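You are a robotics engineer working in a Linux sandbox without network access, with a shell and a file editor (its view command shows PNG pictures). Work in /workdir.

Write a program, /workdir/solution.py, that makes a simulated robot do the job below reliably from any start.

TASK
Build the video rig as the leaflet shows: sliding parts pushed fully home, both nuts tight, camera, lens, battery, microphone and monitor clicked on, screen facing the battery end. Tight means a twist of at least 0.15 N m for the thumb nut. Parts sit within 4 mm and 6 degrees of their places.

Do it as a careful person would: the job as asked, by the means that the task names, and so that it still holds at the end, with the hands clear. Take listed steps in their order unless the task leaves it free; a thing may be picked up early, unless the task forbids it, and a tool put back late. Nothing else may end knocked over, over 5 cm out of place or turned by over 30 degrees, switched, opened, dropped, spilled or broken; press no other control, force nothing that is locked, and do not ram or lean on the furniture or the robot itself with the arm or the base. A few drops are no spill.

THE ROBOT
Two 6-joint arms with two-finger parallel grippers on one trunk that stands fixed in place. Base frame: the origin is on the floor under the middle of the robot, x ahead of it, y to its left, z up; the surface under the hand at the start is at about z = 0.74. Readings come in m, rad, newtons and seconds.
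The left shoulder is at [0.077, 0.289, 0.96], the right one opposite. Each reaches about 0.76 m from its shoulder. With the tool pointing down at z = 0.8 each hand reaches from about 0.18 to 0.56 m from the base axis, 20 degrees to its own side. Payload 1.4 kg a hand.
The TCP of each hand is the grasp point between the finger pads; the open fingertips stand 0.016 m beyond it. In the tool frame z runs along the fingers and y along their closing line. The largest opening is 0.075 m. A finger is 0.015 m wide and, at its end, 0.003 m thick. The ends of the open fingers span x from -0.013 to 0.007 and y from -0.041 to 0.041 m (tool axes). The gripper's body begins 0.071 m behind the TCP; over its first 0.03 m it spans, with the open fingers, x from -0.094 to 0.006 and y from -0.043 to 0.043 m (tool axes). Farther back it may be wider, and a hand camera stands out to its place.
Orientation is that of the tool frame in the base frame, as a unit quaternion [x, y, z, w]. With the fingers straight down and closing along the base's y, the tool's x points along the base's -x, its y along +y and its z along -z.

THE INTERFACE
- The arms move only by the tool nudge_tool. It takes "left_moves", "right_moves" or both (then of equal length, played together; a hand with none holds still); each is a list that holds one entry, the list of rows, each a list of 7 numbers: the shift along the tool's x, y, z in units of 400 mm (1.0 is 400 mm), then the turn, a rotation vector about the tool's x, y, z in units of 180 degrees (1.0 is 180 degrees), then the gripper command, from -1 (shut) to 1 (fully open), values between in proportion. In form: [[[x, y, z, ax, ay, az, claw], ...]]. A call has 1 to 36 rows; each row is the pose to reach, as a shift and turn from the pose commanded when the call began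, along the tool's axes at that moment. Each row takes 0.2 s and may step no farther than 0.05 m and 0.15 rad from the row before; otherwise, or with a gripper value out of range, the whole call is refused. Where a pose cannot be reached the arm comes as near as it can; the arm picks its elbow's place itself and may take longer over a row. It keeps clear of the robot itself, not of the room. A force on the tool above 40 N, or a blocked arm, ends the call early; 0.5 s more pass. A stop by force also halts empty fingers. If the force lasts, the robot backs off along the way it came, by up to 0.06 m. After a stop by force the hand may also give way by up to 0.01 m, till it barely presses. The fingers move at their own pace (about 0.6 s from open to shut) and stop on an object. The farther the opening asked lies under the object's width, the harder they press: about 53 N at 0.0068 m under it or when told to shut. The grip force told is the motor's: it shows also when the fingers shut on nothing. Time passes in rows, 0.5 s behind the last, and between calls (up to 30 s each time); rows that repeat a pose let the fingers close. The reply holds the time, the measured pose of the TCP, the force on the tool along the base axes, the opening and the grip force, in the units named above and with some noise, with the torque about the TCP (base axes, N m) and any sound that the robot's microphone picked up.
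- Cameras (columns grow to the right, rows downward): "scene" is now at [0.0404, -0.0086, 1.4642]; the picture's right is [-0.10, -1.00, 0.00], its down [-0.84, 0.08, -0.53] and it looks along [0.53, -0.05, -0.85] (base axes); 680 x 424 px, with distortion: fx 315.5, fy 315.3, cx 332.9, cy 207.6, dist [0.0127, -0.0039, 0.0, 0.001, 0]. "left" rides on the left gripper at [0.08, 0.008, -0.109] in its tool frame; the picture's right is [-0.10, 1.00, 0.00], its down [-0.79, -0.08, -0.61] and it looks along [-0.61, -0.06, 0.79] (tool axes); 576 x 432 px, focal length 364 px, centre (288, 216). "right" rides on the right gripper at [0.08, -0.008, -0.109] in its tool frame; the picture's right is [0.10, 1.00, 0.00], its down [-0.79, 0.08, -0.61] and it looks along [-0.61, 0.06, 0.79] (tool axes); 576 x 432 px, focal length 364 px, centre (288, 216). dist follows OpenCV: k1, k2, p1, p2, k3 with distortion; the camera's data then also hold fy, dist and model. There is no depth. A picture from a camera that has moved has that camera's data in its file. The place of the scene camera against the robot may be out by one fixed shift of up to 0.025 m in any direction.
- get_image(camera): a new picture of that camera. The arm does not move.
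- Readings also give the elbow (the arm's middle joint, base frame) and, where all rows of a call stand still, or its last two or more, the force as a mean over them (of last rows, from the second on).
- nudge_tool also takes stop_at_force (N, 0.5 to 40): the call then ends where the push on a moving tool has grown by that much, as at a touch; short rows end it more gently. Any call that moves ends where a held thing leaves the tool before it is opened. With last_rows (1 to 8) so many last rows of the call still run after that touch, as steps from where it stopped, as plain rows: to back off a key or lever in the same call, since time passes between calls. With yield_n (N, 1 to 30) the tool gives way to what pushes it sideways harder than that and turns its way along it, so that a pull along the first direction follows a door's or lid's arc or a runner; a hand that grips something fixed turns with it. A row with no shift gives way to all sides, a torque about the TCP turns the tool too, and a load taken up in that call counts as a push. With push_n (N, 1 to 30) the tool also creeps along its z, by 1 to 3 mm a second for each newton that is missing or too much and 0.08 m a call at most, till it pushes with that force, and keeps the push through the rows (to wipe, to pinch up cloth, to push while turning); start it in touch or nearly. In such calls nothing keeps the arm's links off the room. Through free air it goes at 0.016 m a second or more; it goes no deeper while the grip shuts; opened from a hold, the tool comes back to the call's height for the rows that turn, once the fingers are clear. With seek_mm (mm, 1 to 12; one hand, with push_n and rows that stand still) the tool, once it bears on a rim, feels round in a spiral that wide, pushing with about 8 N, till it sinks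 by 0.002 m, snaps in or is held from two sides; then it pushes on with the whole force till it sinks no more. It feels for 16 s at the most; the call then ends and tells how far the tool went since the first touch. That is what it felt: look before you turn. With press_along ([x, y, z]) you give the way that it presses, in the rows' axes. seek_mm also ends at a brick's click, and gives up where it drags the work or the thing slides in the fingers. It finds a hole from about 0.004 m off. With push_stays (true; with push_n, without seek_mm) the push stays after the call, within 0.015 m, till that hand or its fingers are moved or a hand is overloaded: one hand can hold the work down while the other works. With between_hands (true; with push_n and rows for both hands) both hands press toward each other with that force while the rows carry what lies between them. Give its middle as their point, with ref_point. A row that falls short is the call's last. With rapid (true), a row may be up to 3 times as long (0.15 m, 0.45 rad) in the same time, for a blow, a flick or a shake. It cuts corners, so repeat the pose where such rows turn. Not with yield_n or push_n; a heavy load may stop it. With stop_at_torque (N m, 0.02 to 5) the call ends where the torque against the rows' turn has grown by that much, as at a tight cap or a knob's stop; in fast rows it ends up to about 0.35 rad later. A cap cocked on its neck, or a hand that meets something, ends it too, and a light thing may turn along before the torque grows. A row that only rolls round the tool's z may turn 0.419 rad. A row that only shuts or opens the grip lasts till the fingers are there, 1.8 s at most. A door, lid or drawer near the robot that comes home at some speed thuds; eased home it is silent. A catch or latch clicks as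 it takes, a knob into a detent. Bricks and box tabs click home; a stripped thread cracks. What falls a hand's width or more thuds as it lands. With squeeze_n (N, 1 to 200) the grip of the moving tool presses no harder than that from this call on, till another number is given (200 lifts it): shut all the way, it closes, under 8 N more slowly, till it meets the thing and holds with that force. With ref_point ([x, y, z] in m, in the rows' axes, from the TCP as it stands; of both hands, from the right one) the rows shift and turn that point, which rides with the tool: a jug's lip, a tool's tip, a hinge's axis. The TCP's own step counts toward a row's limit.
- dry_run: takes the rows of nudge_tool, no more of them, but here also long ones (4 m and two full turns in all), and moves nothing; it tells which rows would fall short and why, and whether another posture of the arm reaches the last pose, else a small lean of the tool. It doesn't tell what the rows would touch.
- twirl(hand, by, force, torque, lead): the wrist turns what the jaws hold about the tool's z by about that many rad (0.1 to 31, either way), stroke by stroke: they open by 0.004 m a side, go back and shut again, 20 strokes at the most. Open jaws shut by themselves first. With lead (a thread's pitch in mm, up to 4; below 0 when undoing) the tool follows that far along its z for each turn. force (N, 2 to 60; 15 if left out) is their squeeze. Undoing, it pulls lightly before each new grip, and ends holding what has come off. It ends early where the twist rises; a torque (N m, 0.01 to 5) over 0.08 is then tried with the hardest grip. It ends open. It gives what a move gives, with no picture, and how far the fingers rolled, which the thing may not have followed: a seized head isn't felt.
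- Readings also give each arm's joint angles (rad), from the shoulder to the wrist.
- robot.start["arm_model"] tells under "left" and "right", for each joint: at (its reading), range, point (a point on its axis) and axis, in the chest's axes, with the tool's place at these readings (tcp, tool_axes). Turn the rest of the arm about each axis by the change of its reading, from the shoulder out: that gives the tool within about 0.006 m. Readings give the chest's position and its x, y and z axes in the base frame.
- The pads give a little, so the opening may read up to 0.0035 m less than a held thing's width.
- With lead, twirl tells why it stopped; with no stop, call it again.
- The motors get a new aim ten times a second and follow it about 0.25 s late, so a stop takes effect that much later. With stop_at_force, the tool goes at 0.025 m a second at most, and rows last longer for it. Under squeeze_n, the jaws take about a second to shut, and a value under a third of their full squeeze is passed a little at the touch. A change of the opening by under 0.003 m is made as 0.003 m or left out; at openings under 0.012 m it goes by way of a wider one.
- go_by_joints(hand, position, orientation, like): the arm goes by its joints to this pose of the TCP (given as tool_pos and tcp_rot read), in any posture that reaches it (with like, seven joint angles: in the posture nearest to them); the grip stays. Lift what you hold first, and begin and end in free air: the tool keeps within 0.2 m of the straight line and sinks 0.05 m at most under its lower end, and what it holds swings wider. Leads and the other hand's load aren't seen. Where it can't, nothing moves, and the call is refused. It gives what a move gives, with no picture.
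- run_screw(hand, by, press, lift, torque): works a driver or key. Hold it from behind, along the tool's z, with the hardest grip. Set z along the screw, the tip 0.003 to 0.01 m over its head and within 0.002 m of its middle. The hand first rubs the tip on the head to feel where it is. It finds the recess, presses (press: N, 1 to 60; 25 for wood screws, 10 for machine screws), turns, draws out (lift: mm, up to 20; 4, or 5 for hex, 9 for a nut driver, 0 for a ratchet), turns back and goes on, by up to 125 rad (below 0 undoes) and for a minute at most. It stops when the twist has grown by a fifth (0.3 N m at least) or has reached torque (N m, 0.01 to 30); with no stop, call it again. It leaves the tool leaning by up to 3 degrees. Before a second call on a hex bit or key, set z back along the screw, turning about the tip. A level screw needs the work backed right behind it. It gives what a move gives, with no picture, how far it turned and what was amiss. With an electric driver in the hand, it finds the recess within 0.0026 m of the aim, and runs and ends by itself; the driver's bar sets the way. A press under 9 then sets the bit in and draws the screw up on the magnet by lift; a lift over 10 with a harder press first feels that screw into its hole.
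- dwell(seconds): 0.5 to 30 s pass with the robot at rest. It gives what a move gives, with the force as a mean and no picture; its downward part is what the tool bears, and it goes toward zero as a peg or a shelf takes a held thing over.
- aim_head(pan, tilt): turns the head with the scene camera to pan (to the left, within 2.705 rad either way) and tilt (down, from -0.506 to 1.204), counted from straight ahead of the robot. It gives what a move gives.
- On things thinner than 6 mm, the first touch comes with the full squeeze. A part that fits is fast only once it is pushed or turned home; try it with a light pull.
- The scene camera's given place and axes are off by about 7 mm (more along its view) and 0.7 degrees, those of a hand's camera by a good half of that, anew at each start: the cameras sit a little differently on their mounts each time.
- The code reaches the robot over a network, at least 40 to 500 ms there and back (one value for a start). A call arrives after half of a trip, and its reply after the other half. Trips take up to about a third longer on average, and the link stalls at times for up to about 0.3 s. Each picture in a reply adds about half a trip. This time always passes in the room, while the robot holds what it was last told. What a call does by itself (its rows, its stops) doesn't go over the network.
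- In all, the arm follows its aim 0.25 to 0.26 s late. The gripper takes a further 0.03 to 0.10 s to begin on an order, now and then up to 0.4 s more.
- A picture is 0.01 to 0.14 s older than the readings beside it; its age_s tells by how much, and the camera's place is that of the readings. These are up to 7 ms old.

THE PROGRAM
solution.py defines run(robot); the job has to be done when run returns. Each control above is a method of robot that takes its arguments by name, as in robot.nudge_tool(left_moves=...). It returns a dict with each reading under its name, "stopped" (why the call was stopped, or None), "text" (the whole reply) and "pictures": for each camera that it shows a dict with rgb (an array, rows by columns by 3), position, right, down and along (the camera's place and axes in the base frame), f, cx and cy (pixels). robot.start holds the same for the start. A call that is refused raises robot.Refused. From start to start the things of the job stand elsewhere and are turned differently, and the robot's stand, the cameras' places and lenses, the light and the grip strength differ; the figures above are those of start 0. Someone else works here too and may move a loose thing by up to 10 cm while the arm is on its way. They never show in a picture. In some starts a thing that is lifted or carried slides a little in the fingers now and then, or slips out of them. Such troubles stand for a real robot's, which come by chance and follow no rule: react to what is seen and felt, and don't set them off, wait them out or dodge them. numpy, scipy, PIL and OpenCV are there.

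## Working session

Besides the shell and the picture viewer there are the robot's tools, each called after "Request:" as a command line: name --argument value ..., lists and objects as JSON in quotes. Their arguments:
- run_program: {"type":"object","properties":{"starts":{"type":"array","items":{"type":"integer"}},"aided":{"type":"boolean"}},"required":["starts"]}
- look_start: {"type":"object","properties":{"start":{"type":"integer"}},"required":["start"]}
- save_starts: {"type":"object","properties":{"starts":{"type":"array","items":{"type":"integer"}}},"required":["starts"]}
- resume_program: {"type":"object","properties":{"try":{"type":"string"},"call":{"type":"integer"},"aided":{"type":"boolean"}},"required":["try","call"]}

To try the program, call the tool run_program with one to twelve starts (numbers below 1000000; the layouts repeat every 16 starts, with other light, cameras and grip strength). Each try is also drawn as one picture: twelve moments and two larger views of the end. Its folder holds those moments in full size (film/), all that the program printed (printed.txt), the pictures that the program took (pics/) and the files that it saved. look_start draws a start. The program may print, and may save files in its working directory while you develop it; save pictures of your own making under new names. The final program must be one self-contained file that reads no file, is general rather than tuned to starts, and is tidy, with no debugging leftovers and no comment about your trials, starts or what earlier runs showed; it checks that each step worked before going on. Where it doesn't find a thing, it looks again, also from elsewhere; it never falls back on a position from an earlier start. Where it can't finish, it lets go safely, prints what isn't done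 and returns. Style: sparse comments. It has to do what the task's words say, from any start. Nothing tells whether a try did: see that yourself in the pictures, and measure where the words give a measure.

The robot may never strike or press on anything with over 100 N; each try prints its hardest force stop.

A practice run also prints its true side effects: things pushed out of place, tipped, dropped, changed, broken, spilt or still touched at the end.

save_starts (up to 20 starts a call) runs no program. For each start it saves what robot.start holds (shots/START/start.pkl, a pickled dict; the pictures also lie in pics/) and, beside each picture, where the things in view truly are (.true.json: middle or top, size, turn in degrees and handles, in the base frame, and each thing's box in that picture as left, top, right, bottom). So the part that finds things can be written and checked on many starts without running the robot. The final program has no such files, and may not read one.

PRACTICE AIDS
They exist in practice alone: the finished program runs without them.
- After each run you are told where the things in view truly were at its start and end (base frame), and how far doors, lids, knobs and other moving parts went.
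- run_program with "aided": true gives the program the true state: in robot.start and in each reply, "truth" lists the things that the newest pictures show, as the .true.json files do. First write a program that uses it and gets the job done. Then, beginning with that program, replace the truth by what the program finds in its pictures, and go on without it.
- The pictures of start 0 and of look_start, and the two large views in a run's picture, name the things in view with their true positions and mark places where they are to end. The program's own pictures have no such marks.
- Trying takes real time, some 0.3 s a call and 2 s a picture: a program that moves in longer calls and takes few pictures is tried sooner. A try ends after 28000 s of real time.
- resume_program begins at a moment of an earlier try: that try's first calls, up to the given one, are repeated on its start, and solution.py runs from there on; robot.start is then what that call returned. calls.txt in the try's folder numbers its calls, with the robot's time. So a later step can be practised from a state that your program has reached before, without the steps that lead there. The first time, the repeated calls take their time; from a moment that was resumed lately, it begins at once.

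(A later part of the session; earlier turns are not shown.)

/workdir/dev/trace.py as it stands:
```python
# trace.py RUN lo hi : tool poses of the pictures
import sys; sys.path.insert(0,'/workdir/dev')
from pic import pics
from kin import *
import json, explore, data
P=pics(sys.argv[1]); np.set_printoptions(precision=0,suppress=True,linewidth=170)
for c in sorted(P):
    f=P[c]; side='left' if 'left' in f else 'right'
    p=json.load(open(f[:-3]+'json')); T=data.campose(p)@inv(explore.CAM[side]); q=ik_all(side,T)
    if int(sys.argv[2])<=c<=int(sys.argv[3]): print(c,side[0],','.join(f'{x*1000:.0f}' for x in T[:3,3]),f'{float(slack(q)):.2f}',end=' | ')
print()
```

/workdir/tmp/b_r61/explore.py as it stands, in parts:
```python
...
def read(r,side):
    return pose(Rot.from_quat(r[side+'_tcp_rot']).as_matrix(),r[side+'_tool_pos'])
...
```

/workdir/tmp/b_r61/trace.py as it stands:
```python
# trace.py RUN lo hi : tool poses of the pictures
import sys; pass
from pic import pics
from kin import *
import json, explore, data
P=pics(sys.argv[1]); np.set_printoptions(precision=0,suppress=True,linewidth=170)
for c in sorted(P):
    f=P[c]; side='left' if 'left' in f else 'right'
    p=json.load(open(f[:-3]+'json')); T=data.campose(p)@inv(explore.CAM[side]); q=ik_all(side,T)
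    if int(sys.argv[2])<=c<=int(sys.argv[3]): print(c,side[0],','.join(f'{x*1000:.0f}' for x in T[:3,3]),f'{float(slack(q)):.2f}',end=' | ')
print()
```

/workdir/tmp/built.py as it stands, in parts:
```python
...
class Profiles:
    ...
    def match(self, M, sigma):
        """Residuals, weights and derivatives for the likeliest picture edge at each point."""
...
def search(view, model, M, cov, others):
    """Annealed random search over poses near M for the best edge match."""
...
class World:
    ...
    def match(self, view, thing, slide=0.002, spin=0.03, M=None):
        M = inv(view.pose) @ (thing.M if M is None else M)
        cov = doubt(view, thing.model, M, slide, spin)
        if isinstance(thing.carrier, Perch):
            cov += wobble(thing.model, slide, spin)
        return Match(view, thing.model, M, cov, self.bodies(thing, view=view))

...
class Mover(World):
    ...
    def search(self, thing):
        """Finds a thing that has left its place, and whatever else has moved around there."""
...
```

View /workdir/tmp/m.png

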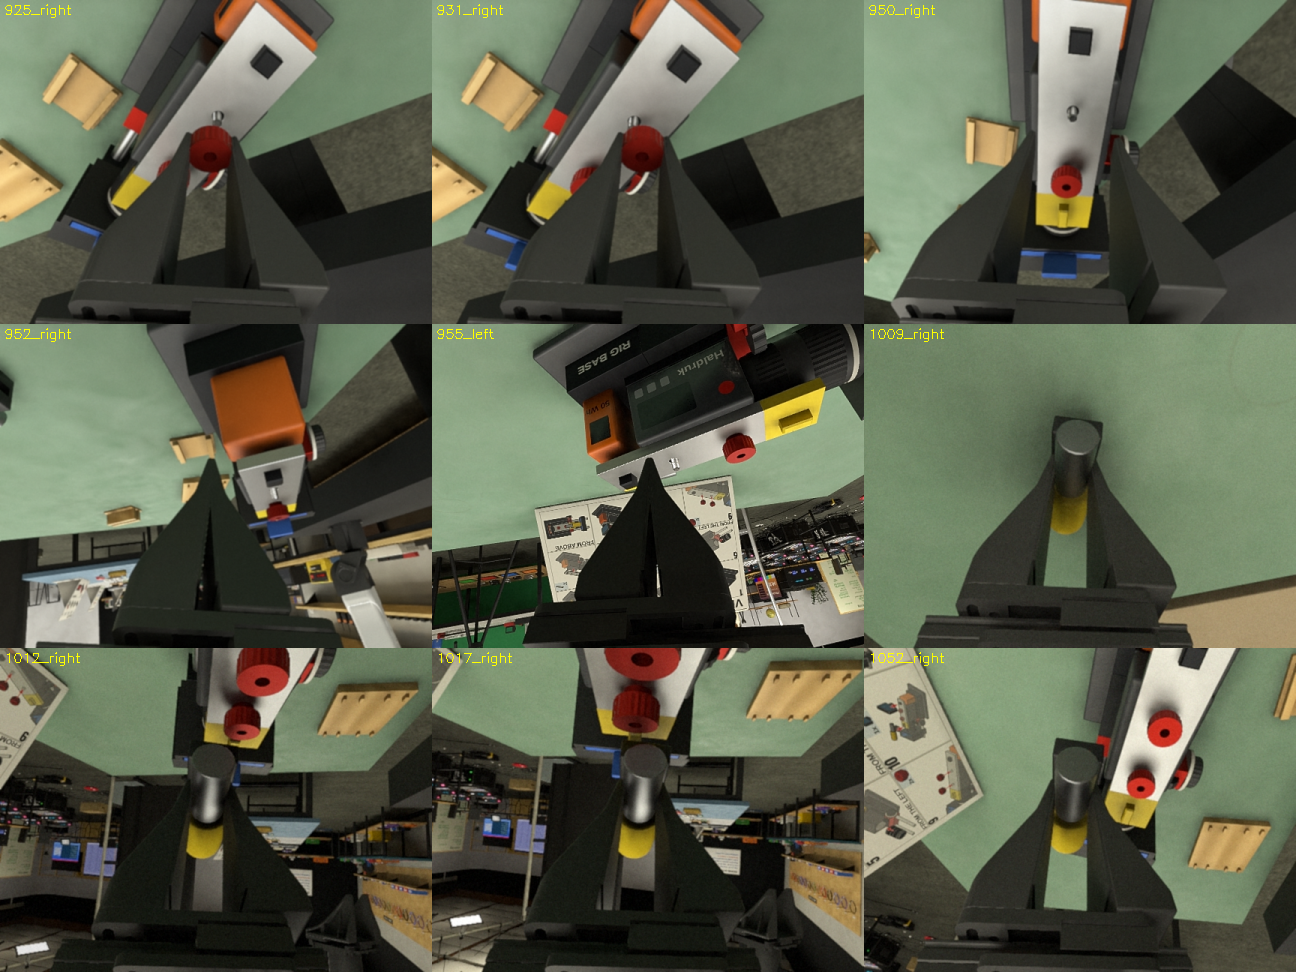

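```bash
cd /workdir; grep -n "FLEX\b\|^SHAKE\|STIFFNESS =\|FRICTION =" dev/kin.py dev/arm.py | head; python - <<'E'
import glob,re
for f in sorted(glob.glob('/workdir/runs/0[3-5]*/printed.txt')):
    L=open(f).read().split('\n')
    for i,l in enumerate(L):
        if re.match(r'\s*push \S+ -3 ',l) and re.match(r'\s*push 2.0 1 ',L[i-1]):
            g=lambda s:' '.join(re.findall(r'\[(.*?)\]',s)[0].split()) if 'push' in s else s[:20]
            h=lambda s:' '.join(re.findall(r'\[(.*?)\]',s)[1].split())
            print(f[14:26].strip('/p'),g(L[i-2]),'|',g(L[i-1]),'|',g(l),'|',L[i+1].split('[')[0].strip(),g(L[i+1]),'| rot',h(l))
E
```

```text
dev/arm.py:5:STIFFNESS = np.array([80., 80, 80, 12, 10, 10])
dev/arm.py:6:FRICTION = np.array([4, 12, 8, 8, 7, 7]) / 1000
dev/arm.py:7:SHAKE = np.array([12, 22, -20, 20, 18, 18]) / 1000
dev/arm.py:8:FULL, FLEX = 0.075, 0.0003
```

```bash
cd /workdir; grep -l "push 2.0 1 " -r runs/*/ --include=*.txt --include=*.log | tail -30 | tr '\n' ' '; python - <<'E'
import glob,re
for f in sorted(glob.glob('/workdir/runs/0[3-5]*/*.txt')+glob.glob('/workdir/runs/0[3-5]*/*.log')):
    L=open(f).read().split('\n')
    for i,l in enumerate(L):
        if re.search(r'push \S+ -3 ',l) and re.search(r'push 2.0 1 ',L[i-1]):
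            g=lambda s:' '.join(re.findall(r'\[(.*?)\]',s)[0].split()) if 'push' in s and '[' in s else s[:20]
            print(f.split('/')[3].replace('start',''),g(L[i-2]),'|',g(L[i-1]),'|',g(l),'|',L[i+1].split('[')[0].strip()[-9:],g(L[i+1]))
E
```

```text
runs/043_start84/log.txt runs/043_start85/log.txt runs/043_start86/log.txt runs/043_start87/log.txt runs/043_start88/log.txt runs/043_start89/log.txt runs/043_start91/log.txt runs/045_start100/log.txt runs/045_start105/log.txt runs/045_start106/log.txt runs/045_start107/log.txt runs/045_start92/log.txt runs/045_start93/log.txt runs/045_start94/log.txt runs/045_start95/log.txt runs/045_start97/log.txt runs/045_start98/log.txt runs/045_start99/log.txt runs/049_start108/log.txt runs/049_start109/log.txt runs/049_start110/log.txt runs/049_start111/log.txt runs/049_start113/log.txt runs/049_start115/log.txt runs/049_start116/log.txt runs/049_start117/log.txt runs/049_start118/log.txt runs/049_start119/log.txt runs/052_start114/log.txt runs/053_start90/log.txt 037_11 -0.5 -0.3 -4.3 | 0.2 1.3 -3.8 | 0.1 0.9 -3.4 | ush 3.4 0 -0.3 1. -3.9
037_11 -0.8 0.5 -3.9 | 1.3 1.9 -3.6 | 1.3 2.3 -3.1 | ush 3.1 0 0.5 2.2 -3.6
039_49 -3.7 -0.7 -3.5 | 2.3 3.5 -3.4 | 1.9 3.3 -2.7 | not reach 821 TROUBLE the left
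039_49 -0.5 -0.4 -4.1 | 1.6 2.3 -4. | 2.3 2.4 -3.5 | ush 3.5 0 1.1 3.1 -4.
039_50 -0.1 -0.9 -4.3 | -0.4 1. -4.9 | -1.7 1.4 -3.8 | ush 3.8 0 -2.2 1.3 -4.3
039_50 0. -0.4 -4.6 | 1.3 1.2 -4.7 | 0.2 0.5 -3.8 | ush 3.8 0 -0. 1. -4.4
039_58 -4.6 3.5 -1.2 | -0.6 0. -0.8 | 1.5 -0.2 6.3 | sh -5.0 0 -1.3 -1.8 2.6
039_58 -1.1 1.1 -4.2 | 1.2 1.4 -4. | 0.6 1.7 -3.3 | ush 3.3 0 0.6 3.2 -3.4
039_60 -0.2 -1.5 -4.4 | -0.6 1. -4.3 | -1.1 1. -3.6 | ush 3.6 0 -0.3 -0.2 -4.5
039_60 -1.2 0.7 -3.8 | 0.5 2.6 -3.7 | 1. 2.6 -2.9 | ush 2.9 0 -1. 3.4 -3.7
039_63 -0.1 0.4 -3.7 | 1.2 1.1 -3.1 | 0.7 -0.2 -2.5 | ush 2.5 0 1.3 1.1 -3.4
039_63 -1.3 -1.6 -4.1 | -0.1 2. -3.3 | 0.8 2.3 -2.8 | ush 2.8 0 -1.4 1.6 -3.1
040_64 -0.9 -0.4 -3.5 | -0.6 2.2 -3.6 | 0.4 2.8 -3. | ush 3.0 0 0.3 1.2 -3.8
040_64 -0.3 -0.4 -1.6 | -0.5 2.4 -4.7 | -0.4 1. -3.1 | ush 3.1 0 0.1 1.7 -4.2
040_67 -1.5 -2.1 -4.4 | -1. 2.5 -3.9 | -1.2 2.7 -3.1 | ush 3.1 0 -1.5 0.5 -3.7
040_67 -0.6 -0.5 -4.1 | -1.2 1.2 -3.4 | -1.6 0.9 -2.6 | ush 2.6 0 -2.1 0.8 -3.5
040_68 0.9 0.4 -4. | -0.8 -2.4 -2.9 | -1.2 -1.7 -1.9 | ush 1.9 0 0.3 -1.3 -2.5
040_68 0.4 0. -1.3 | -1.7 0.9 -0. | 2.1 3.9 7. | sh -5.0 0 2.1 0.7 7.6
040_68 -0.2 3.9 -1.4 | 0.1 -0.2 -0.7 | 1.9 4.7 8.8 | sh -5.0 0 -4.8 -0.1 2.1
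040_68 3.7 0.2 -5.2 | -3.3 -2.2 -4.2 | -3.3 -1.9 -3.3 | ush 3.3 0 -0.4 -2. -4.
040_69 -2.2 0.3 -3.9 | 1.3 1.7 -3.8 | 1.2 0.7 -3.6 | ush 3.6 0 -0.3 2. -4.1
040_69 -1.4 0.6 -3.9 | 0.9 1.4 -3.8 | 0.7 0.9 -3.6 | ush 3.6 0 0.1 2.3 -3.8
040_70 -2.9 -1.5 -4. | 0.4 2.1 -4.1 | 1.1 1.9 -3.4 | ush 3.4 0 -1. 0.6 -4.1
040_70 -1.5 -1.5 -3.8 | 0.6 1.4 -3.3 | 0.3 1.4 -2.7 | ush 2.7 0 -2.3 1.8 -3.1
040_72 -0.1 -0.5 -4. | -1.6 0.6 -3. | -1.1 0.6 -2.3 | ush 2.3 0 -1.3 0. -2.9
040_72 0.1 -0.2 -4.2 | -1.3 -1. -3.9 | -1.4 -0.4 -2.8 | ush 2.8 0 -1.4 -0.7 -3.6
040_73 -0.5 1. -4. | 1.1 -1.5 -3.6 | 0.2 -1.3 -2.8 | ush 2.8 0 0.3 0.2 -3.3
040_73 -1.8 1.2 -3.8 | 1.8 0.6 -3.6 | 1.2 0.6 -2.9 | ush 2.9 0 0.2 2.2 -3.4
040_75 -2.1 1.1 -3.4 | 1. 1.7 -3.4 | 1.9 1.3 -2.8 | ush 2.8 0 -1.2 2.4 -3.2
040_75 -1.9 1.6 -1.3 | 0.3 1.3 -0.9 | -1.4 0.3 4.4 | sh -5.0 0 -0. 0.8 3.1
040_75 -4.3 -0.4 -1.3 | 1.4 2.1 -1.2 | -1.1 -0.4 2.8 | sh -2.8 0 -0.8 -0.9 1.3
040_76 -2.5 -1. -3.8 | -0.4 2.7 -3.7 | 0.2 2.2 -3.2 | ush 3.2 0 -2.4 2.7 -3.6
040_76 -0.7 0.3 -3.9 | 1.3 2.3 -3.5 | 2.2 1.7 -3.3 | ush 3.3 0 1.2 2.4 -3.7
040_77 1.7 -0.3 -4.3 | -2. 0.3 -4.2 | -1.5 0.4 -3.7 | ush 3.7 0 -1.3 0.1 -3.9
040_77 0.7 0.6 -2.1 | -2.7 -0.9 -2.4 | -2.3 -1. -1.5 | ush 1.5 0 -2.2 -0.4 -2.
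040_78 -0.6 0.1 -4. | 1.2 1. -3.7 | 1.7 0.7 -2.9 | ush 2.9 0 2.1 1.7 -3.3
040_78 -1.5 -1.1 -3.6 | 0. 2.5 -3.4 | 0.5 2.7 -3.1 | ush 3.1 0 -1.5 2.2 -3.3
042_69 -1.6 0.8 -3.8 | 0.9 0.6 -4.1 | 0. 0.3 -3.6 | ush 3.6 0 -1.8 2.5 -3.8
042_69 -0.7 0.7 -3.9 | 0.9 1.8 -4. | 1.3 1.3 -3.4 | ush 3.4 0 0.2 2. -3.9
042_72 -1.1 -2.1 -5.7 | -1.3 2.7 -5. | -1.4 2.7 -4.4 | ush 4.4 0 -2.2 0.5 -4.8
042_72 -0.1 0.2 -1.6 | -1.2 -1.2 -1.4 | -1.3 -0.6 -0.3 | ush 0.3 0 -1.3 -1. -1.1
042_77 -0.1 0. -1.3 | -0.6 -1.9 -1.2 | -1.6 -0.9 -0.3 | ush 0.3 0 -1.2 -1.2 -0.8
042_77 1.8 -0.5 -4.2 | -2.2 0.3 -4. | -2.1 0.6 -3.5 | ush 3.5 0 -1.1 -0.5 -4.2
042_78 -0.8 -0.5 -3.5 | 1.5 0.9 -3.8 | 2.4 0.5 -3.1 | ush 3.1 0 1.1 0.4 -3.7
042_78 -1.4 -0.4 -4.3 | -0.8 1.8 -3.5 | -0.4 1.7 -2.9 | ush 2.9 0 -2.3 2.2 -3.5
043_81 -0.5 0.3 -4. | 0.8 1.6 -3.3 | 0.7 0.9 -2.4 | ush 2.4 0 -0.3 0.7 -3.6
043_81 -1.3 0.4 -3.7 | 0.6 1.4 -3.6 | 0.3 1. -2.9 | ush 2.9 0 -0.7 2.2 -3.2
043_82 -0.6 -1.1 -4. | -1.3 0.4 -4.4 | -1. 1.4 -3.9 | ush 3.9 0 -1.3 0.7 -4.3
043_82 -2.3 0.4 -3.2 | 1.5 0.8 -3. | 0.7 0.5 -2.5 | ush 2.5 0 -1.5 1.1 -3.1
043_83 -0.7 -0.3 -4.3 | -1.1 1.7 -3.1 | -0.7 1.7 -2.6 | ush 2.6 0 -0.4 1.2 -3.3
043_83 -1.2 -0.4 -4.3 | -0.9 1.1 -3.4 | 0.8 0.8 -2.6 | ush 2.6 0 -0.7 0.8 -3.3
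043_84 1.3 0.8 -4. | -0.2 -3.4 -3.1 | -1.1 -2.5 -2.5 | ush 2.5 0 0. -2.1 -2.9
043_84 -0.1 0.1 -4.1 | 0.8 2.7 -3.2 | 1.8 2.2 -2.6 | ush 2.6 0 1.5 2.8 -2.6
043_85 -1.1 0.8 -3.8 | 0.5 1.3 -3.8 | 1.2 0.9 -3.6 | ush 3.6 0 -0. 1.9 -3.9
043_85 -2.8 0.4 -4.1 | 0.8 1.9 -3.8 | 0.7 1.8 -3.6 | ush 3.6 0 -1.4 3.2 -4.
043_86 1.4 0.8 -4. | -0.7 -2.6 -3.5 | -0. -1.8 -2.8 | ush 2.8 0 1.3 -1.2 -3.3
043_86 -0.9 1.9 -3.9 | 1.8 -0.4 -3.5 | 0.8 -1.1 -3. | ush 3.0 0 1.9 0.6 -3.2
043_87 0.4 0.6 -3.6 | 1.6 -0.4 -3.3 | 1.1 -0.7 -2.7 | ush 2.7 0 1.9 -0.3 -3.4
043_87 -2.8 0.2 -4.2 | 1.6 1.8 -4.1 | 2.4 1.9 -2.8 | ush 2.8 0 -0. 2.2 -3.6
043_88 0.5 -0.6 -2.5 | 0.1 0.3 -1.7 | 3.1 -1.9 4.6 | sh -5.0 0 0.8 -0.1 5.8
043_88 0.4 -1.5 -5.5 | -2.2 0.6 -4.5 | -2. 0.8 -4.1 | ush 4.1 0 -1.1 -0.1 -4.5
043_88 1.4 0.7 -3.8 | -2. -0.7 -3.9 | -1.7 -0.4 -2.8 | ush 2.8 0 -0.4 -0.8 -3.4
043_89 -0.8 -0.7 -3.8 | 0.2 0.2 -3.9 | 0.2 0.5 -3.3 | ush 3.3 0 -0.6 0.4 -3.9
043_89 -1.5 -1.3 -4. | -0.2 3.1 -3.9 | -0.2 2.4 -3.3 | ush 3.3 0 -1.2 1.7 -4.1
043_91 1.5 -0.1 -1.4 | 1.4 -0.5 -1.3 | -0.2 -0.6 4. | sh -5.0 0 0.2 0.6 5.1
043_91 -7.6 4.7 -6. | -0.3 2. 0.4 | -1. 0.2 7.7 | sh -5.0 0 0.3 1.5 1.9
043_91 -1.3 -1.9 -5.2 | 1.6 1.4 -5.1 | 1.7 1.4 -4.5 | ush 4.5 0 0.2 0.6 -5.
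043_91 -1.5 0.1 -3.8 | 1.1 1.6 -3.9 | 1.6 1.4 -3.4 | ush 3.4 0 0.1 1.8 -4.
045_100 0. 1.5 -4.1 | 0.6 -3.1 -2.8 | 0.3 -2.7 -2.1 | ush 2.1 0 0.3 -1.9 -2.9
045_100 -0.8 -0.2 -4.5 | -0. 2.6 -4.1 | -0.6 1.3 -3. | ush 3.0 0 -2.1 1.8 -3.7
045_105 -0.3 1.2 -3.9 | 1.6 -0.2 -3.3 | 1.1 -0.2 -2.6 | ush 2.6 0 1.3 -0.6 -3.5
045_105 -0.5 -1.4 -1.3 | 0.3 1.6 -4.1 | 0.7 0.9 -3.4 | ush 3.4 0 0.4 0.4 -4.
045_106 -0.2 -0.2 1.5 | -0.3 -1.3 1.6 | 0.7 -1.3 5.4 | sh -5.0 0 1.8 -1.2 2.6
045_106 -2. 0.8 -1.4 | 0.4 2.2 -1.3 | 0.4 1.5 -1. | ush 1.0 0 -0.8 2.6 -1.3
045_106 -1.2 -2.1 -0.8 | 0.1 0.5 0.4 | 2.3 0.8 8.7 | sh -5.0 0 1.6 -1.3 4.9
045_106 -2.4 0.6 -3.7 | 1. 1.3 -3.8 | 0.1 1.3 -3. | ush 3.0 0 -1.4 2. -3.4
045_107 0.8 -0.7 -1.6 | -0.1 -1.3 -1.4 | -2.5 0. 5.8 | sh -5.0 0 0.6 -0.2 3.5
045_107 -2.4 0.1 -4.2 | 1.4 1.9 -4.3 | 1.9 1.2 -3.7 | ush 3.7 0 -1.2 1.9 -4.3
045_107 0.8 -1.3 -1.3 | -1.2 0.6 -0.9 | -1.1 -0.5 5.4 | sh -5.0 0 1. -0.4 3.7
045_107 -0.8 0.1 -4.3 | 1.5 2. -4.1 | 1.5 1.6 -3.6 | ush 3.6 0 0.8 3.7 -3.8
045_92 -0.4 -1.7 -4.1 | -1.1 0.7 -4.1 | -0.3 0.4 -3.4 | ush 3.4 0 -0.8 0. -3.9
045_92 -2.1 -1.1 -4.2 | 2. 3. -3.7 | 1.6 1.6 -3.4 | ush 3.4 0 0.2 1.7 -3.7
045_93 2.1 -2.6 -1. | 0.7 -1.6 1. | 1.9 -1.4 11.2 | sh -5.0 0 1.1 0.5 4.3
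045_93 1.5 -0.7 -4.4 | -1.4 -0.3 -4.4 | -2. 0.2 -3.8 | ush 3.8 0 -1.2 -0.9 -4.
045_93 1. 0.7 -3.9 | -1.3 -1.4 -3.5 | -1.6 -1.2 -2.9 | ush 2.9 0 -0.7 -1.2 -3.3
045_94 1.2 -0.1 -0.9 | -0.8 -0.3 -3. | -0.1 -0.2 -2. | ush 2.0 0 -0.2 -0.2 -2.9
045_94 0.7 0.7 -4.3 | 0.3 -2.3 -3.2 | 0.1 -2.3 -2.7 | ush 2.7 0 -0. -1.1 -3.3
045_95 -0.5 0.3 -4.2 | 1.1 1.7 -3.9 | 1.2 1. -3. | ush 3.0 0 -0.3 1.6 -3.8
045_95 -0.4 -1.1 -4. | -1. 1.9 -3.7 | -0.2 2.3 -3.2 | ush 3.2 0 -1.5 1.2 -3.7
045_97 -1.4 0.3 -3.6 | 1.2 0.2 -3.6 | 1.4 0.9 -2.3 | ush 2.3 0 0.5 0.7 -3.
045_97 -1.3 -0.3 -3.8 | 1.3 2.3 -3.5 | 1.6 2.1 -3.1 | ush 3.1 0 0.1 2.3 -3.6
045_98 -0.8 -1.8 -4.1 | -1.1 1.6 -4. | -0.8 2.2 -3.4 | ush 3.4 0 -2.7 1. -3.5
045_98 -1.4 -0.4 -3.5 | 1.5 1.6 -3.5 | 1.8 1.6 -3.1 | ush 3.1 0 0.4 1.6 -3.6
045_99 -0.9 -0.9 -3.8 | -0. 2.1 -2.9 | 0.5 1.7 -2.2 | ush 2.2 0 -0.3 0.6 -2.6
045_99 -0.1 -1.1 -3.5 | -0.8 2.1 -2.8 | -0.4 1.8 -2.1 | ush 2.1 0 -1. 0.7 -2.8
049_108 -0.4 -2.7 -4.5 | -1. 2.5 -3.8 | -0.9 2.5 -3.3 | ush 3.3 0 -1.8 0.5 -3.8
049_108 -1.3 0.4 -4. | 1.3 2.3 -3.7 | 0.8 1.5 -3.2 | ush 3.2 0 -0.8 2.3 -3.8
049_109 1.9 -2.5 -1.5 | -0.3 1.1 -1.2 | -0. 0.2 2.8 | sh -5.0 0 2.8 -1.3 3.8
049_109 -2.4 -1.4 -4. | -0.4 2. -4.3 | -0.7 2.6 -3.4 | ush 3.4 0 -2. 2.4 -3.9
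049_109 -2.9 -0.2 -3.4 | 1.9 2.8 -3. | 2.3 2.8 -2.4 | ush 2.4 0 -0.8 3.2 -3.
049_110 -1.8 -0.3 -4.1 | 1. 2.3 -3.5 | 1.7 1.5 -2.9 | ush 2.9 0 0.2 1.7 -3.1
049_110 -1.6 -1.3 -4.2 | 0.1 1.6 -4. | 0.3 1.6 -3.3 | ush 3.3 0 -1.2 1.6 -4.1
049_111 -2.4 0.8 -2.6 | 1.3 1.6 -2.6 | 0.4 2. -1.7 | ush 1.7 0 -0.6 2.9 -2.5
049_111 0.6 -0.3 -4. | 1.5 2.1 -3.8 | 1.5 2.7 -3.1 | ush 3.1 0 1.2 2.1 -3.9
049_113 -0.2 0.2 -3.6 | -0.1 -0.3 -3.5 | 0.2 -0.5 -2.7 | ush 2.7 0 1. -0.5 -3.2
049_113 0.2 -0.6 -1.1 | -0.3 0.9 -0.6 | 0.8 -1.1 3.7 | sh -5.0 0 0.4 -1.7 3.7
049_113 -1.2 0.5 -1.9 | 1.2 1.5 -1.5 | 2.2 1.9 -0.8 | ush 0.8 0 0.7 2.1 -1.4
049_115 -1.6 0. -1. | -0.3 1.8 1. | 0.6 1.4 9.2 | sh -5.0 0 -1.1 -0.6 5.6
049_115 -0.8 0.3 -4.2 | 0.9 1.1 -3.8 | 2. 0.3 -3. | ush 3.0 0 0.9 1.7 -3.6
049_115 -0.6 0.2 -3.9 | 2.3 2.3 -2.8 | 2. 0.6 -2.3 | ush 2.3 0 2.2 1.3 -2.7
049_116 0.7 0.8 -4.2 | -1.1 -2.8 -3.3 | -0.5 -3.4 -2.6 | ush 2.6 0 0.1 -2.1 -3.
049_116 -0.7 0.9 -3.1 | 1.8 0.9 -3.5 | 1. 1.7 -2.6 | ush 2.6 0 1.2 1.7 -3.2
049_117 -0.7 0. -0.9 | 0.2 -2.1 -0.6 | 0.5 -0.4 4.5 | sh -5.0 0 0.4 -0.7 3.2
049_117 -2.3 0.1 -3.8 | 1. 2.2 -4. | 1.2 1.7 -3.6 | ush 3.6 0 -0.8 2.2 -4.1
049_117 -2.3 0.2 -3.9 | 1.7 1.7 -4. | 2. 1.5 -3.6 | ush 3.6 0 0.3 1.8 -4.
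049_118 -0.6 0. -3.6 | 1.1 0.9 -3.4 | 1.2 0.3 -3. | ush 3.0 0 1. 0.6 -3.4
049_118 -1.5 0. -0.4 | 1.2 1. -0.4 | 1.3 1. 8. | sh -5.0 0 -1.3 -0.5 5.5
049_118 0.2 0.7 -3.7 | 1.4 0.4 -3.4 | 1.6 -0.2 -3. | ush 3.0 0 1.5 0.9 -3.4
049_119 1.2 -0.1 -3.7 | -2.3 -1.3 -3.5 | -2.1 -1.6 -3. | ush 3.0 0 -1. -1.4 -3.3
049_119 -0.7 0.2 -0.7 | 0.6 2.6 -3.4 | 0.8 1.4 -2.4 | ush 2.4 0 -0.1 1.4 -3.3
052_114 -1.8 0.4 -4.1 | 1.5 2.2 -4.1 | 1.7 1.5 -3.6 | ush 3.6 0 -0. 3.4 -3.8
053_90 -0.5 2.3 -3.8 | 2.1 -1.4 -3. | 0.5 -1.5 -2.3 | ush 2.3 0 1.5 0.4 -2.8
053_90 -1.4 0.8 -3.8 | 0.8 2. -3.9 | 1.3 0.7 -3.5 | ush 3.5 0 0.6 2.7 -3.8
```

```bash
cd /workdir; python - <<'E'
import glob,re
for f in sorted(glob.glob('/workdir/runs/0[3-5]*/log.txt')):
    L=open(f).read().split('\n')
    for i,l in enumerate(L):
        if re.search(r'push \S+ -3 ',l) and re.search(r'push 2.0 1 ',L[i-1]) and 'push -5.0' not in L[i+1]:
            z=float(re.findall(r'\[(.*?)\]',L[i-1])[0].split()[2]); nxt=next((x for x in L[i:i+12] if 'fitted' in x),'none')
            sc=re.search(r'fitted nut (\S+) (\S+)',nxt)
            if z>-2.5 or not sc or float(sc[1])*float(sc[2])<0.4:
                print(f.split('/')[3]); print('\n'.join('   '+' '.join(x.split())[:150] for x in L[i-2:i+2]+[nxt]))
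E
grep -c "nut is not where\|nut does not" runs/05[5]*/printed.txt runs/04[3-9]*/printed.txt | grep -v ":0"
```

```text
037_start11
   1075 push 5.0 3 [-0.5 -0.3 -4.3] [-3.5 1.7 0.4] [ 7.2 -2.6 0.8]
   1077 push 2.0 1 [ 0.2 1.3 -3.8] [-2.6 -2.5 -1.6] [ 2. -1.3 -0.9]
   1078 push 1.5 -3 [ 0.1 0.9 -3.4] [-4.3 -1.6 -3.6] [ 4.4 -1.6 -5.1]
   1079 push 3.4 0 [-0.3 1. -3.9] [-1.9 -1.1 -1.8] [ 0.2 0.9 -1. ]
   1085 fitted nut 0.08 0.71 1.00 depth 2.3 of 8.8 [ 1.4 0.1 1.2 -0.5 6.5 -0.3]
040_start75
   896 push 5.0 3 [-4.3 -0.4 -1.3] [-3. 3.9 -4.2] [ 0.9 -0. 3.4]
   898 push 2.0 1 [ 1.4 2.1 -1.2] [ 7.3 -4.4 -0.4] [ 6.9 -3.7 -1. ]
   899 push -1.1 -3 [-1.1 -0.4 2.8] [-5.7 5.6 -7.3] [-6.7 3. -0.4]
   900 push -2.8 0 [-0.8 -0.9 1.3] [-5.6 -3.7 -0.6] [-7.9 3. -0.4]
   906 fitted nut 0.04 0.00 1.00 depth -9.3 of 8.8 [-0.5 -0.2 6.6 0.6 -0.8 0. ]
040_start77
   853 push 5.0 3 [ 0.7 0.6 -2.1] [ 3. -1.9 2.7] [-0.9 0.4 3.4]
   855 push 2.0 1 [-2.7 -0.9 -2.4] [-1.6 10.6 7.8] [-1.4 8.7 -3.3]
   856 push 0.1 -3 [-2.3 -1. -1.5] [-3.9 11.7 7. ] [-0.1 -5.1 -4.3]
   857 push 1.5 0 [-2.2 -0.4 -2. ] [0.2 7.1 5.8] [-0.4 5.5 -3. ]
   862 fitted nut 0.66 0.80 1.00 depth 4.1 of 8.8 [ 0.7 0.3 -2.7 -1.6 3.5 0. ]
042_start72
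   419 push 5.0 3 [-0.1 0.2 -1.6] [-8.1 2.3 5.7] [ 6. -7.2 7.3]
   421 push 2.0 1 [-1.2 -1.2 -1.4] [-9.2 4.8 6.1] [-2.3 3.2 0.2]
   422 push -0.9 -3 [-1.3 -0.6 -0.3] [-7.9 8.2 7.5] [ 2.9 -3.3 -2.5]
   423 push 0.3 0 [-1.3 -1. -1.1] [-3.7 6.3 5.3] [ 3.8 -5.2 0.9]
   428 fitted nut 0.65 0.83 1.00 depth 3.5 of 8.8 [ 0.3 0.7 -3.3 -2.5 1.6 0.1]
042_start77
   251 push 5.0 3 [-0.1 0. -1.3] [ -9.6 -8.2 -15.1] [-0.3 -3.1 4.8]
   253 push 2.0 1 [-0.6 -1.9 -1.2] [-10.4 4.4 4.9] [-0.2 2.1 0.4]
   254 push -1.1 -3 [-1.6 -0.9 -0.3] [-7.5 6.4 5.8] [ 0.6 5. -5.7]
   255 push 0.3 0 [-1.2 -1.2 -0.8] [-7.9 4.7 4.2] [ 0.5 6.3 -2.9]
   260 fitted nut 0.63 0.82 1.00 depth 2.0 of 8.8 [ 0.9 -0.2 -1.7 1.5 4.4 0. ]
043_start83
   696 push 5.0 3 [-0.7 -0.3 -4.3] [-2.4 4.8 0.3] [ 0.5 -1. 4.2]
   698 push 2.0 1 [-1.1 1.7 -3.1] [3.1 3.5 1.1] [-0.8 -0.6 -0.3]
   699 push 0.8 -3 [-0.7 1.7 -2.6] [4. 0.4 6. ] [ 1.2 3.1 -5.6]
   700 push 2.6 0 [-0.4 1.2 -3.3] [3.8 2.3 8.4] [-0.3 3.1 -0.9]
   706 fitted nut 0.51 0.77 1.00 depth 3.2 of 8.8 [ 1.1 -0. -0.6 -0. 4. 0. ]
045_start106
   693 push 5.0 3 [-2. 0.8 -1.4] [7. 4.5 7.4] [0. 2.8 4.3]
   695 push 2.0 1 [ 0.4 2.2 -1.3] [14. -1.5 4.7] [ 0.7 2.3 -0.9]
   696 push -1.0 -3 [ 0.4 1.5 -1. ] [ 8.4 -3.1 5.4] [-0.1 -7.7 -7. ]
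   697 push 1.0 0 [-0.8 2.6 -1.3] [11. -1.5 6.8] [-0.7 -3.4 -2.6]
   702 fitted nut 0.64 0.82 1.00 depth 4.6 of 8.8 [ 0.1 0.6 -3.7 -2. 0.3 0. ]
049_start113
   976 push 5.0 3 [-1.2 0.5 -1.9] [-3.4 12.8 -0.5] [-5.2 4.2 5.5]
   978 push 2.0 1 [ 1.2 1.5 -1.5] [11.9 -1.1 2.5] [0.1 1.1 0.1]
   979 push -0.8 -3 [ 2.2 1.9 -0.8] [ 7.9 -2.6 -2.2] [-2.2 2.9 -4.3]
   980 push 0.8 0 [ 0.7 2.1 -1.4] [ 8.9 -4.3 1. ] [ 2. -1.4 -2.5]
   985 fitted nut 0.61 0.77 1.00 depth 3.8 of 8.8 [-0.9 0.5 -3.1 -1.4 -3.7 0. ]
052_start114
   1077 push 5.0 3 [-1.8 0.4 -4.1] [ 1.3 11.9 0.8] [0.2 0.9 3.8]
   1079 push 2.0 1 [ 1.5 2.2 -4.1] [12.5 -4.4 0.6] [ 0.6 0.8 -0.4]
   1080 push 1.8 -3 [ 1.7 1.5 -3.6] [10.6 -5.6 0. ] [ 0.8 0.9 -4.1]
   1081 push 3.6 0 [-0. 3.4 -3.8] [13. -1.9 0. ] [-6.1 6.8 1.4]
   1086 fitted nut 0.42 0.88 1.00 depth 6.4 of 8.8 [ 0.9 -0. -2.8 -1. 5.8 -0. ]
runs/055_start121/printed.txt:1
runs/055_start129/printed.txt:2
runs/043_start90/printed.txt:1
```

```bash
cd /workdir; grep -n -A8 "push 2.0 1 " runs/039_start49/log.txt | head -14 | tr -s ' ' | cut -c1-160; grep -h -B3 -A2 "push -12.0 -2" runs/0[3-5]*/log.txt | grep -B3 -A3 -E " -3 \[" | tr -s ' ' | cut -c1-150 | head -20; cd dev; python trace.py 061_start151 700 780 2>&1 | tail -1; cat /workdir/dev/stub.py | head -70
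```

```text
529:817 push 2.0 1 [ 2.3 3.5 -3.4] [16.5 -6.8 8.3] [-1.8 -5.6 -2.3]
530-818 push 1.1 -3 [ 1.9 3.3 -2.7] [15.1 -4.4 1. ] [ -5. -16.5 -8.2]
531-821 TROUBLE the left arm cannot reach
532-821 push on nut right 0.022 2.5
533-826 rig 0.55 0.90 557 [ 1.3 -2.5 2.2 -15.1 -0.6 2.1] 1
534-826 fitted nut 0.62 0.81 1.00 depth 4.0 of 8.8 [ 1.3 -0.5 -1.4 1.7 3.5 -0.1]
535-826 [ov57]
536-833 stroke 19 4.0 19.8 0.23 [ 0.1 -0.9 0.1 2.7 3.6 -13.1] [0.02, -0.04, -0.01]
537-835 tighten 0.23 [-0.1 0. -0.1 0.7 4. 41.2] [-0.01, -0.1, 0.07] 19.2
--
633:1004 push 2.0 1 [ 1.6 2.3 -4. ] [ 7.8 -8.5 4. ] [-0.5 1.1 -0.3]
634-1005 push 1.7 -3 [ 2.3 2.4 -3.5] [ 6.9 -11.5 -0. ] [ 3.5 -0.5 -4. ]
635-1006 push 3.5 0 [ 1.1 3.1 -4. ] [ 7.5 -6.4 0.6] [-4.8 3.2 -0.3]
636-1009 push on nut right 0.022 2.4
716 r 368,40,911 0.17 | 721 l 529,153,797 0.27 | 728 l 526,151,788 0.28 | 730 l 355,68,919 0.21 | 736 l 354,62,902 0.25 | 755 l 358,60,927 0.27 | 
# stub.py LAYOUT SEED FAULTRATE [module]: runs the job on a physics-free robot, only to find exceptions
import sys,pickle,inspect,traceback,time,importlib; sys.path.insert(0,'/workdir/dev')
import numpy as np
np.set_printoptions(precision=1,suppress=True,linewidth=170)
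from job import *
import kin,plantest
s,seed,rate=int(sys.argv[1]),int(sys.argv[2]),float(sys.argv[3]); R=np.random.default_rng(seed)
kin.LOG.append(open(f'/workdir/tmp/stub{s}.txt','w'))
w=plantest.truth_world(s,Builder); Builder.mark=lambda s,t:'DONE '+t
class Stub:
    class Refused(Exception): pass
    def __init__(s,start): s.start=start; s.rep=dict(start); s.n=0; s.aim={a.side:a.aim for a in w.arms}; s.hide={}
    def reply(s,a,q,text='',stopped=None):
        s.n+=1; r=s.rep=dict(s.rep,text=text,stopped=stopped,clock=s.n)
        if np.isfinite(q).all(): r[a.side+'_joint angles']=np.insert(q,2,0).tolist(); r[a.side+'_tool_pos']=fk(a.side,q)[:3,3]
        return r
    def go_by_joints(s,hand,position,orientation):
        s.aim[hand]=pose(Rot.from_quat(orientation).as_matrix(),position); a=w.arms[hand=='right']; return s.reply(a,a.read)
    def nudge_tool(s,left_moves=None,right_moves=None,squeeze_n=None,stop_at_torque=None):
        a=w.arms[left_moves is None]; rows=np.array((left_moves or right_moves)[0]); assert np.isfinite(rows).all() and 1<=len(rows)<=36
        P=[np.eye(4)]+[pose(rexp(r[3:6]*PI),r[:3]*0.4) for r in rows]
        for A,B in zip(P,P[1:]):
            d,t=gap(A,B); assert d<=0.05 and t<=0.15,(d,t)
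        s.aim[a.side]=s.aim[a.side]@P[-1]; f=sys._getframe(); st=[]
        while f: st.append(f.f_code.co_name); f=f.f_back
        q=a.last if 'move' in st else a.solve(a.goal)[0]; T=a.at(q) if np.isfinite(q).all() else a.tool; q=q-a.error_at(q)
        wd=a.opening
        if wd==0:
            if a.held: wd=a.grasp.width if a.width>0.002 else 0
            else:
                y=np.linspace(-.037,.037,149); pts=apply(T,np.column_stack([0*y-.0015,y,0*y+.0125]))
                ins=np.any([m.distance(apply(inv(M),pts))<0.0002 for m,M in w.bodies()],0)
                wd=(a.grasp.width if 'take_hold' in st else np.ptp(y[ins])) if ins.any() else 0
        stop=None
        if R.random()<rate: stop='was stopped'; s.aim[a.side]=fk(a.side,q); wd*=R.random()<0.7
        s.rep=dict(s.rep); s.rep[a.side+'_gripper_width']=wd
        return s.reply(a,q,'heard: snap'*('click' in st and 'push' in st),stop)
    def get_image(s,camera):
        a=w.arms[camera=='right']; p=dict(s.start['pictures'][camera]); C=a.tool@a.mount; s.n+=1
        p.update(position=C[:3,3],right=C[:3,0],down=C[:3,1],along=C[:3,2]); v=View(p); v.gain=np.ones(3)
        if R.random()<rate*4: s.hide[R.choice(w.things)]=R.integers(1,4)
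        hid=[t for t in s.hide if s.hide[t]>0]
        for t in hid: s.hide[t]-=1
        uv=np.stack(np.meshgrid(np.arange(288)*2+.5,np.arange(216)*2+.5),-1).reshape(-1,2)
        c=v.cast(uv,[(m,inv(C)@M) for m,M in w.bodies(*hid)])[5].reshape(216,288,3)
        p['rgb']=cv2.resize(c.astype(np.uint8),None,fx=2,fy=2); return {'pictures':{camera:p}}
w.robot=r=Stub(w.robot.start)
for a in w.arms: a.robot=r; a.width=0; a.bare=a.view()
kin.STAMP.append(lambda:r.n); t0=time.time()
try:
    w.survey=lambda: None
    try: w.build()
    except Trouble as e: print('STOPPED',e)
    w.withdraw()
except Exception: traceback.print_exc()
print(s,'calls',r.n,'done',len(w.done),'unsure',[x.name for x in w.unsure],round(time.time()-t0))
```

```bash
cd /workdir; ls; ls dev bak; wc -l dev/*.py solution.py; cmp solution.py bak/solution061.py && echo same
```

```text
bak
dev
pics
runs
shots
solution.py
start0
tmp
bak:
ctx10_start.tgz
dev040
dev042
dev044
dev048
dev049
dev055
dev059
dev061
solution045.py
solution049.py
solution055.py
solution059.py
solution061.py

dev:
__pycache__
arm.py
batch.sh
bsum.py
build.py
c135.py
c135b.py
clicks.py
colstat.py
crops.py
data.py
detect.py
dettest.py
droptest.py
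ed.py
endcheck.py
ends.py
entry.py
explore.py
fallmc.py
falltest.py
fin.py
gen.py
geom.py
grasps.py
ground.py
hand.py
handview.py
harness.py
job.py
kin.py
kinfit.py
kinfit0.py
make.py
micg.py
micuse.py
models.py
mont.py
motion.py
movemc.py
nut.py
nutsum.py
p.sh
perchtest.py
perchtest2.py
pic.py
pickviews.py
plan.py
plantest.py
ready.py
replay.py
room.py
sdata.py
shapes.py
sitetest.py
skills.py
space.py
st.sh
stub.py
survtest.py
t1.py
t2.py
t3.py
t4.py
t5.py
t6.py
t7.py
t8.py
t9.py
topv.py
topview.py
tr.py
trace.py
truths16.pkl
vision.py
where.py
why.py
why2.py
why3.py
world.py
   250 dev/arm.py
     8 dev/bsum.py
   212 dev/build.py
    19 dev/c135.py
     4 dev/c135b.py
    11 dev/clicks.py
    27 dev/colstat.py
    27 dev/crops.py
    49 dev/data.py
   209 dev/detect.py
    24 dev/dettest.py
    20 dev/droptest.py
     4 dev/ed.py
     8 dev/endcheck.py
    13 dev/ends.py
    17 dev/entry.py
    69 dev/explore.py
    39 dev/fallmc.py
    37 dev/falltest.py
    17 dev/fin.py
    33 dev/gen.py
    57 dev/geom.py
   185 dev/grasps.py
   163 dev/ground.py
    80 dev/hand.py
    16 dev/handview.py
    68 dev/harness.py
   319 dev/job.py
   155 dev/kin.py
    37 dev/kinfit.py
    12 dev/kinfit0.py
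    63 dev/make.py
    18 dev/micg.py
    17 dev/micuse.py
    48 dev/models.py
    16 dev/mont.py
   172 dev/motion.py
    20 dev/movemc.py
    12 dev/nut.py
    18 dev/nutsum.py
    20 dev/perchtest.py
    17 dev/perchtest2.py
     8 dev/pic.py
    30 dev/pickviews.py
   234 dev/plan.py
    37 dev/plantest.py
     8 dev/ready.py
    31 dev/replay.py
    16 dev/room.py
    35 dev/sdata.py
    50 dev/shapes.py
    35 dev/sitetest.py
   233 dev/skills.py
    70 dev/space.py
    56 dev/stub.py
    27 dev/survtest.py
     9 dev/t1.py
    25 dev/t2.py
    11 dev/t3.py
    15 dev/t4.py
    12 dev/t5.py
    12 dev/t6.py
    10 dev/t7.py
    14 dev/t8.py
    12 dev/t9.py
    15 dev/topv.py
    21 dev/topview.py
    18 dev/tr.py
    11 dev/trace.py
   379 dev/vision.py
    15 dev/where.py
    12 dev/why.py
    55 dev/why2.py
    19 dev/why3.py
   351 dev/world.py
  3088 solution.py
  7584 total
same
```

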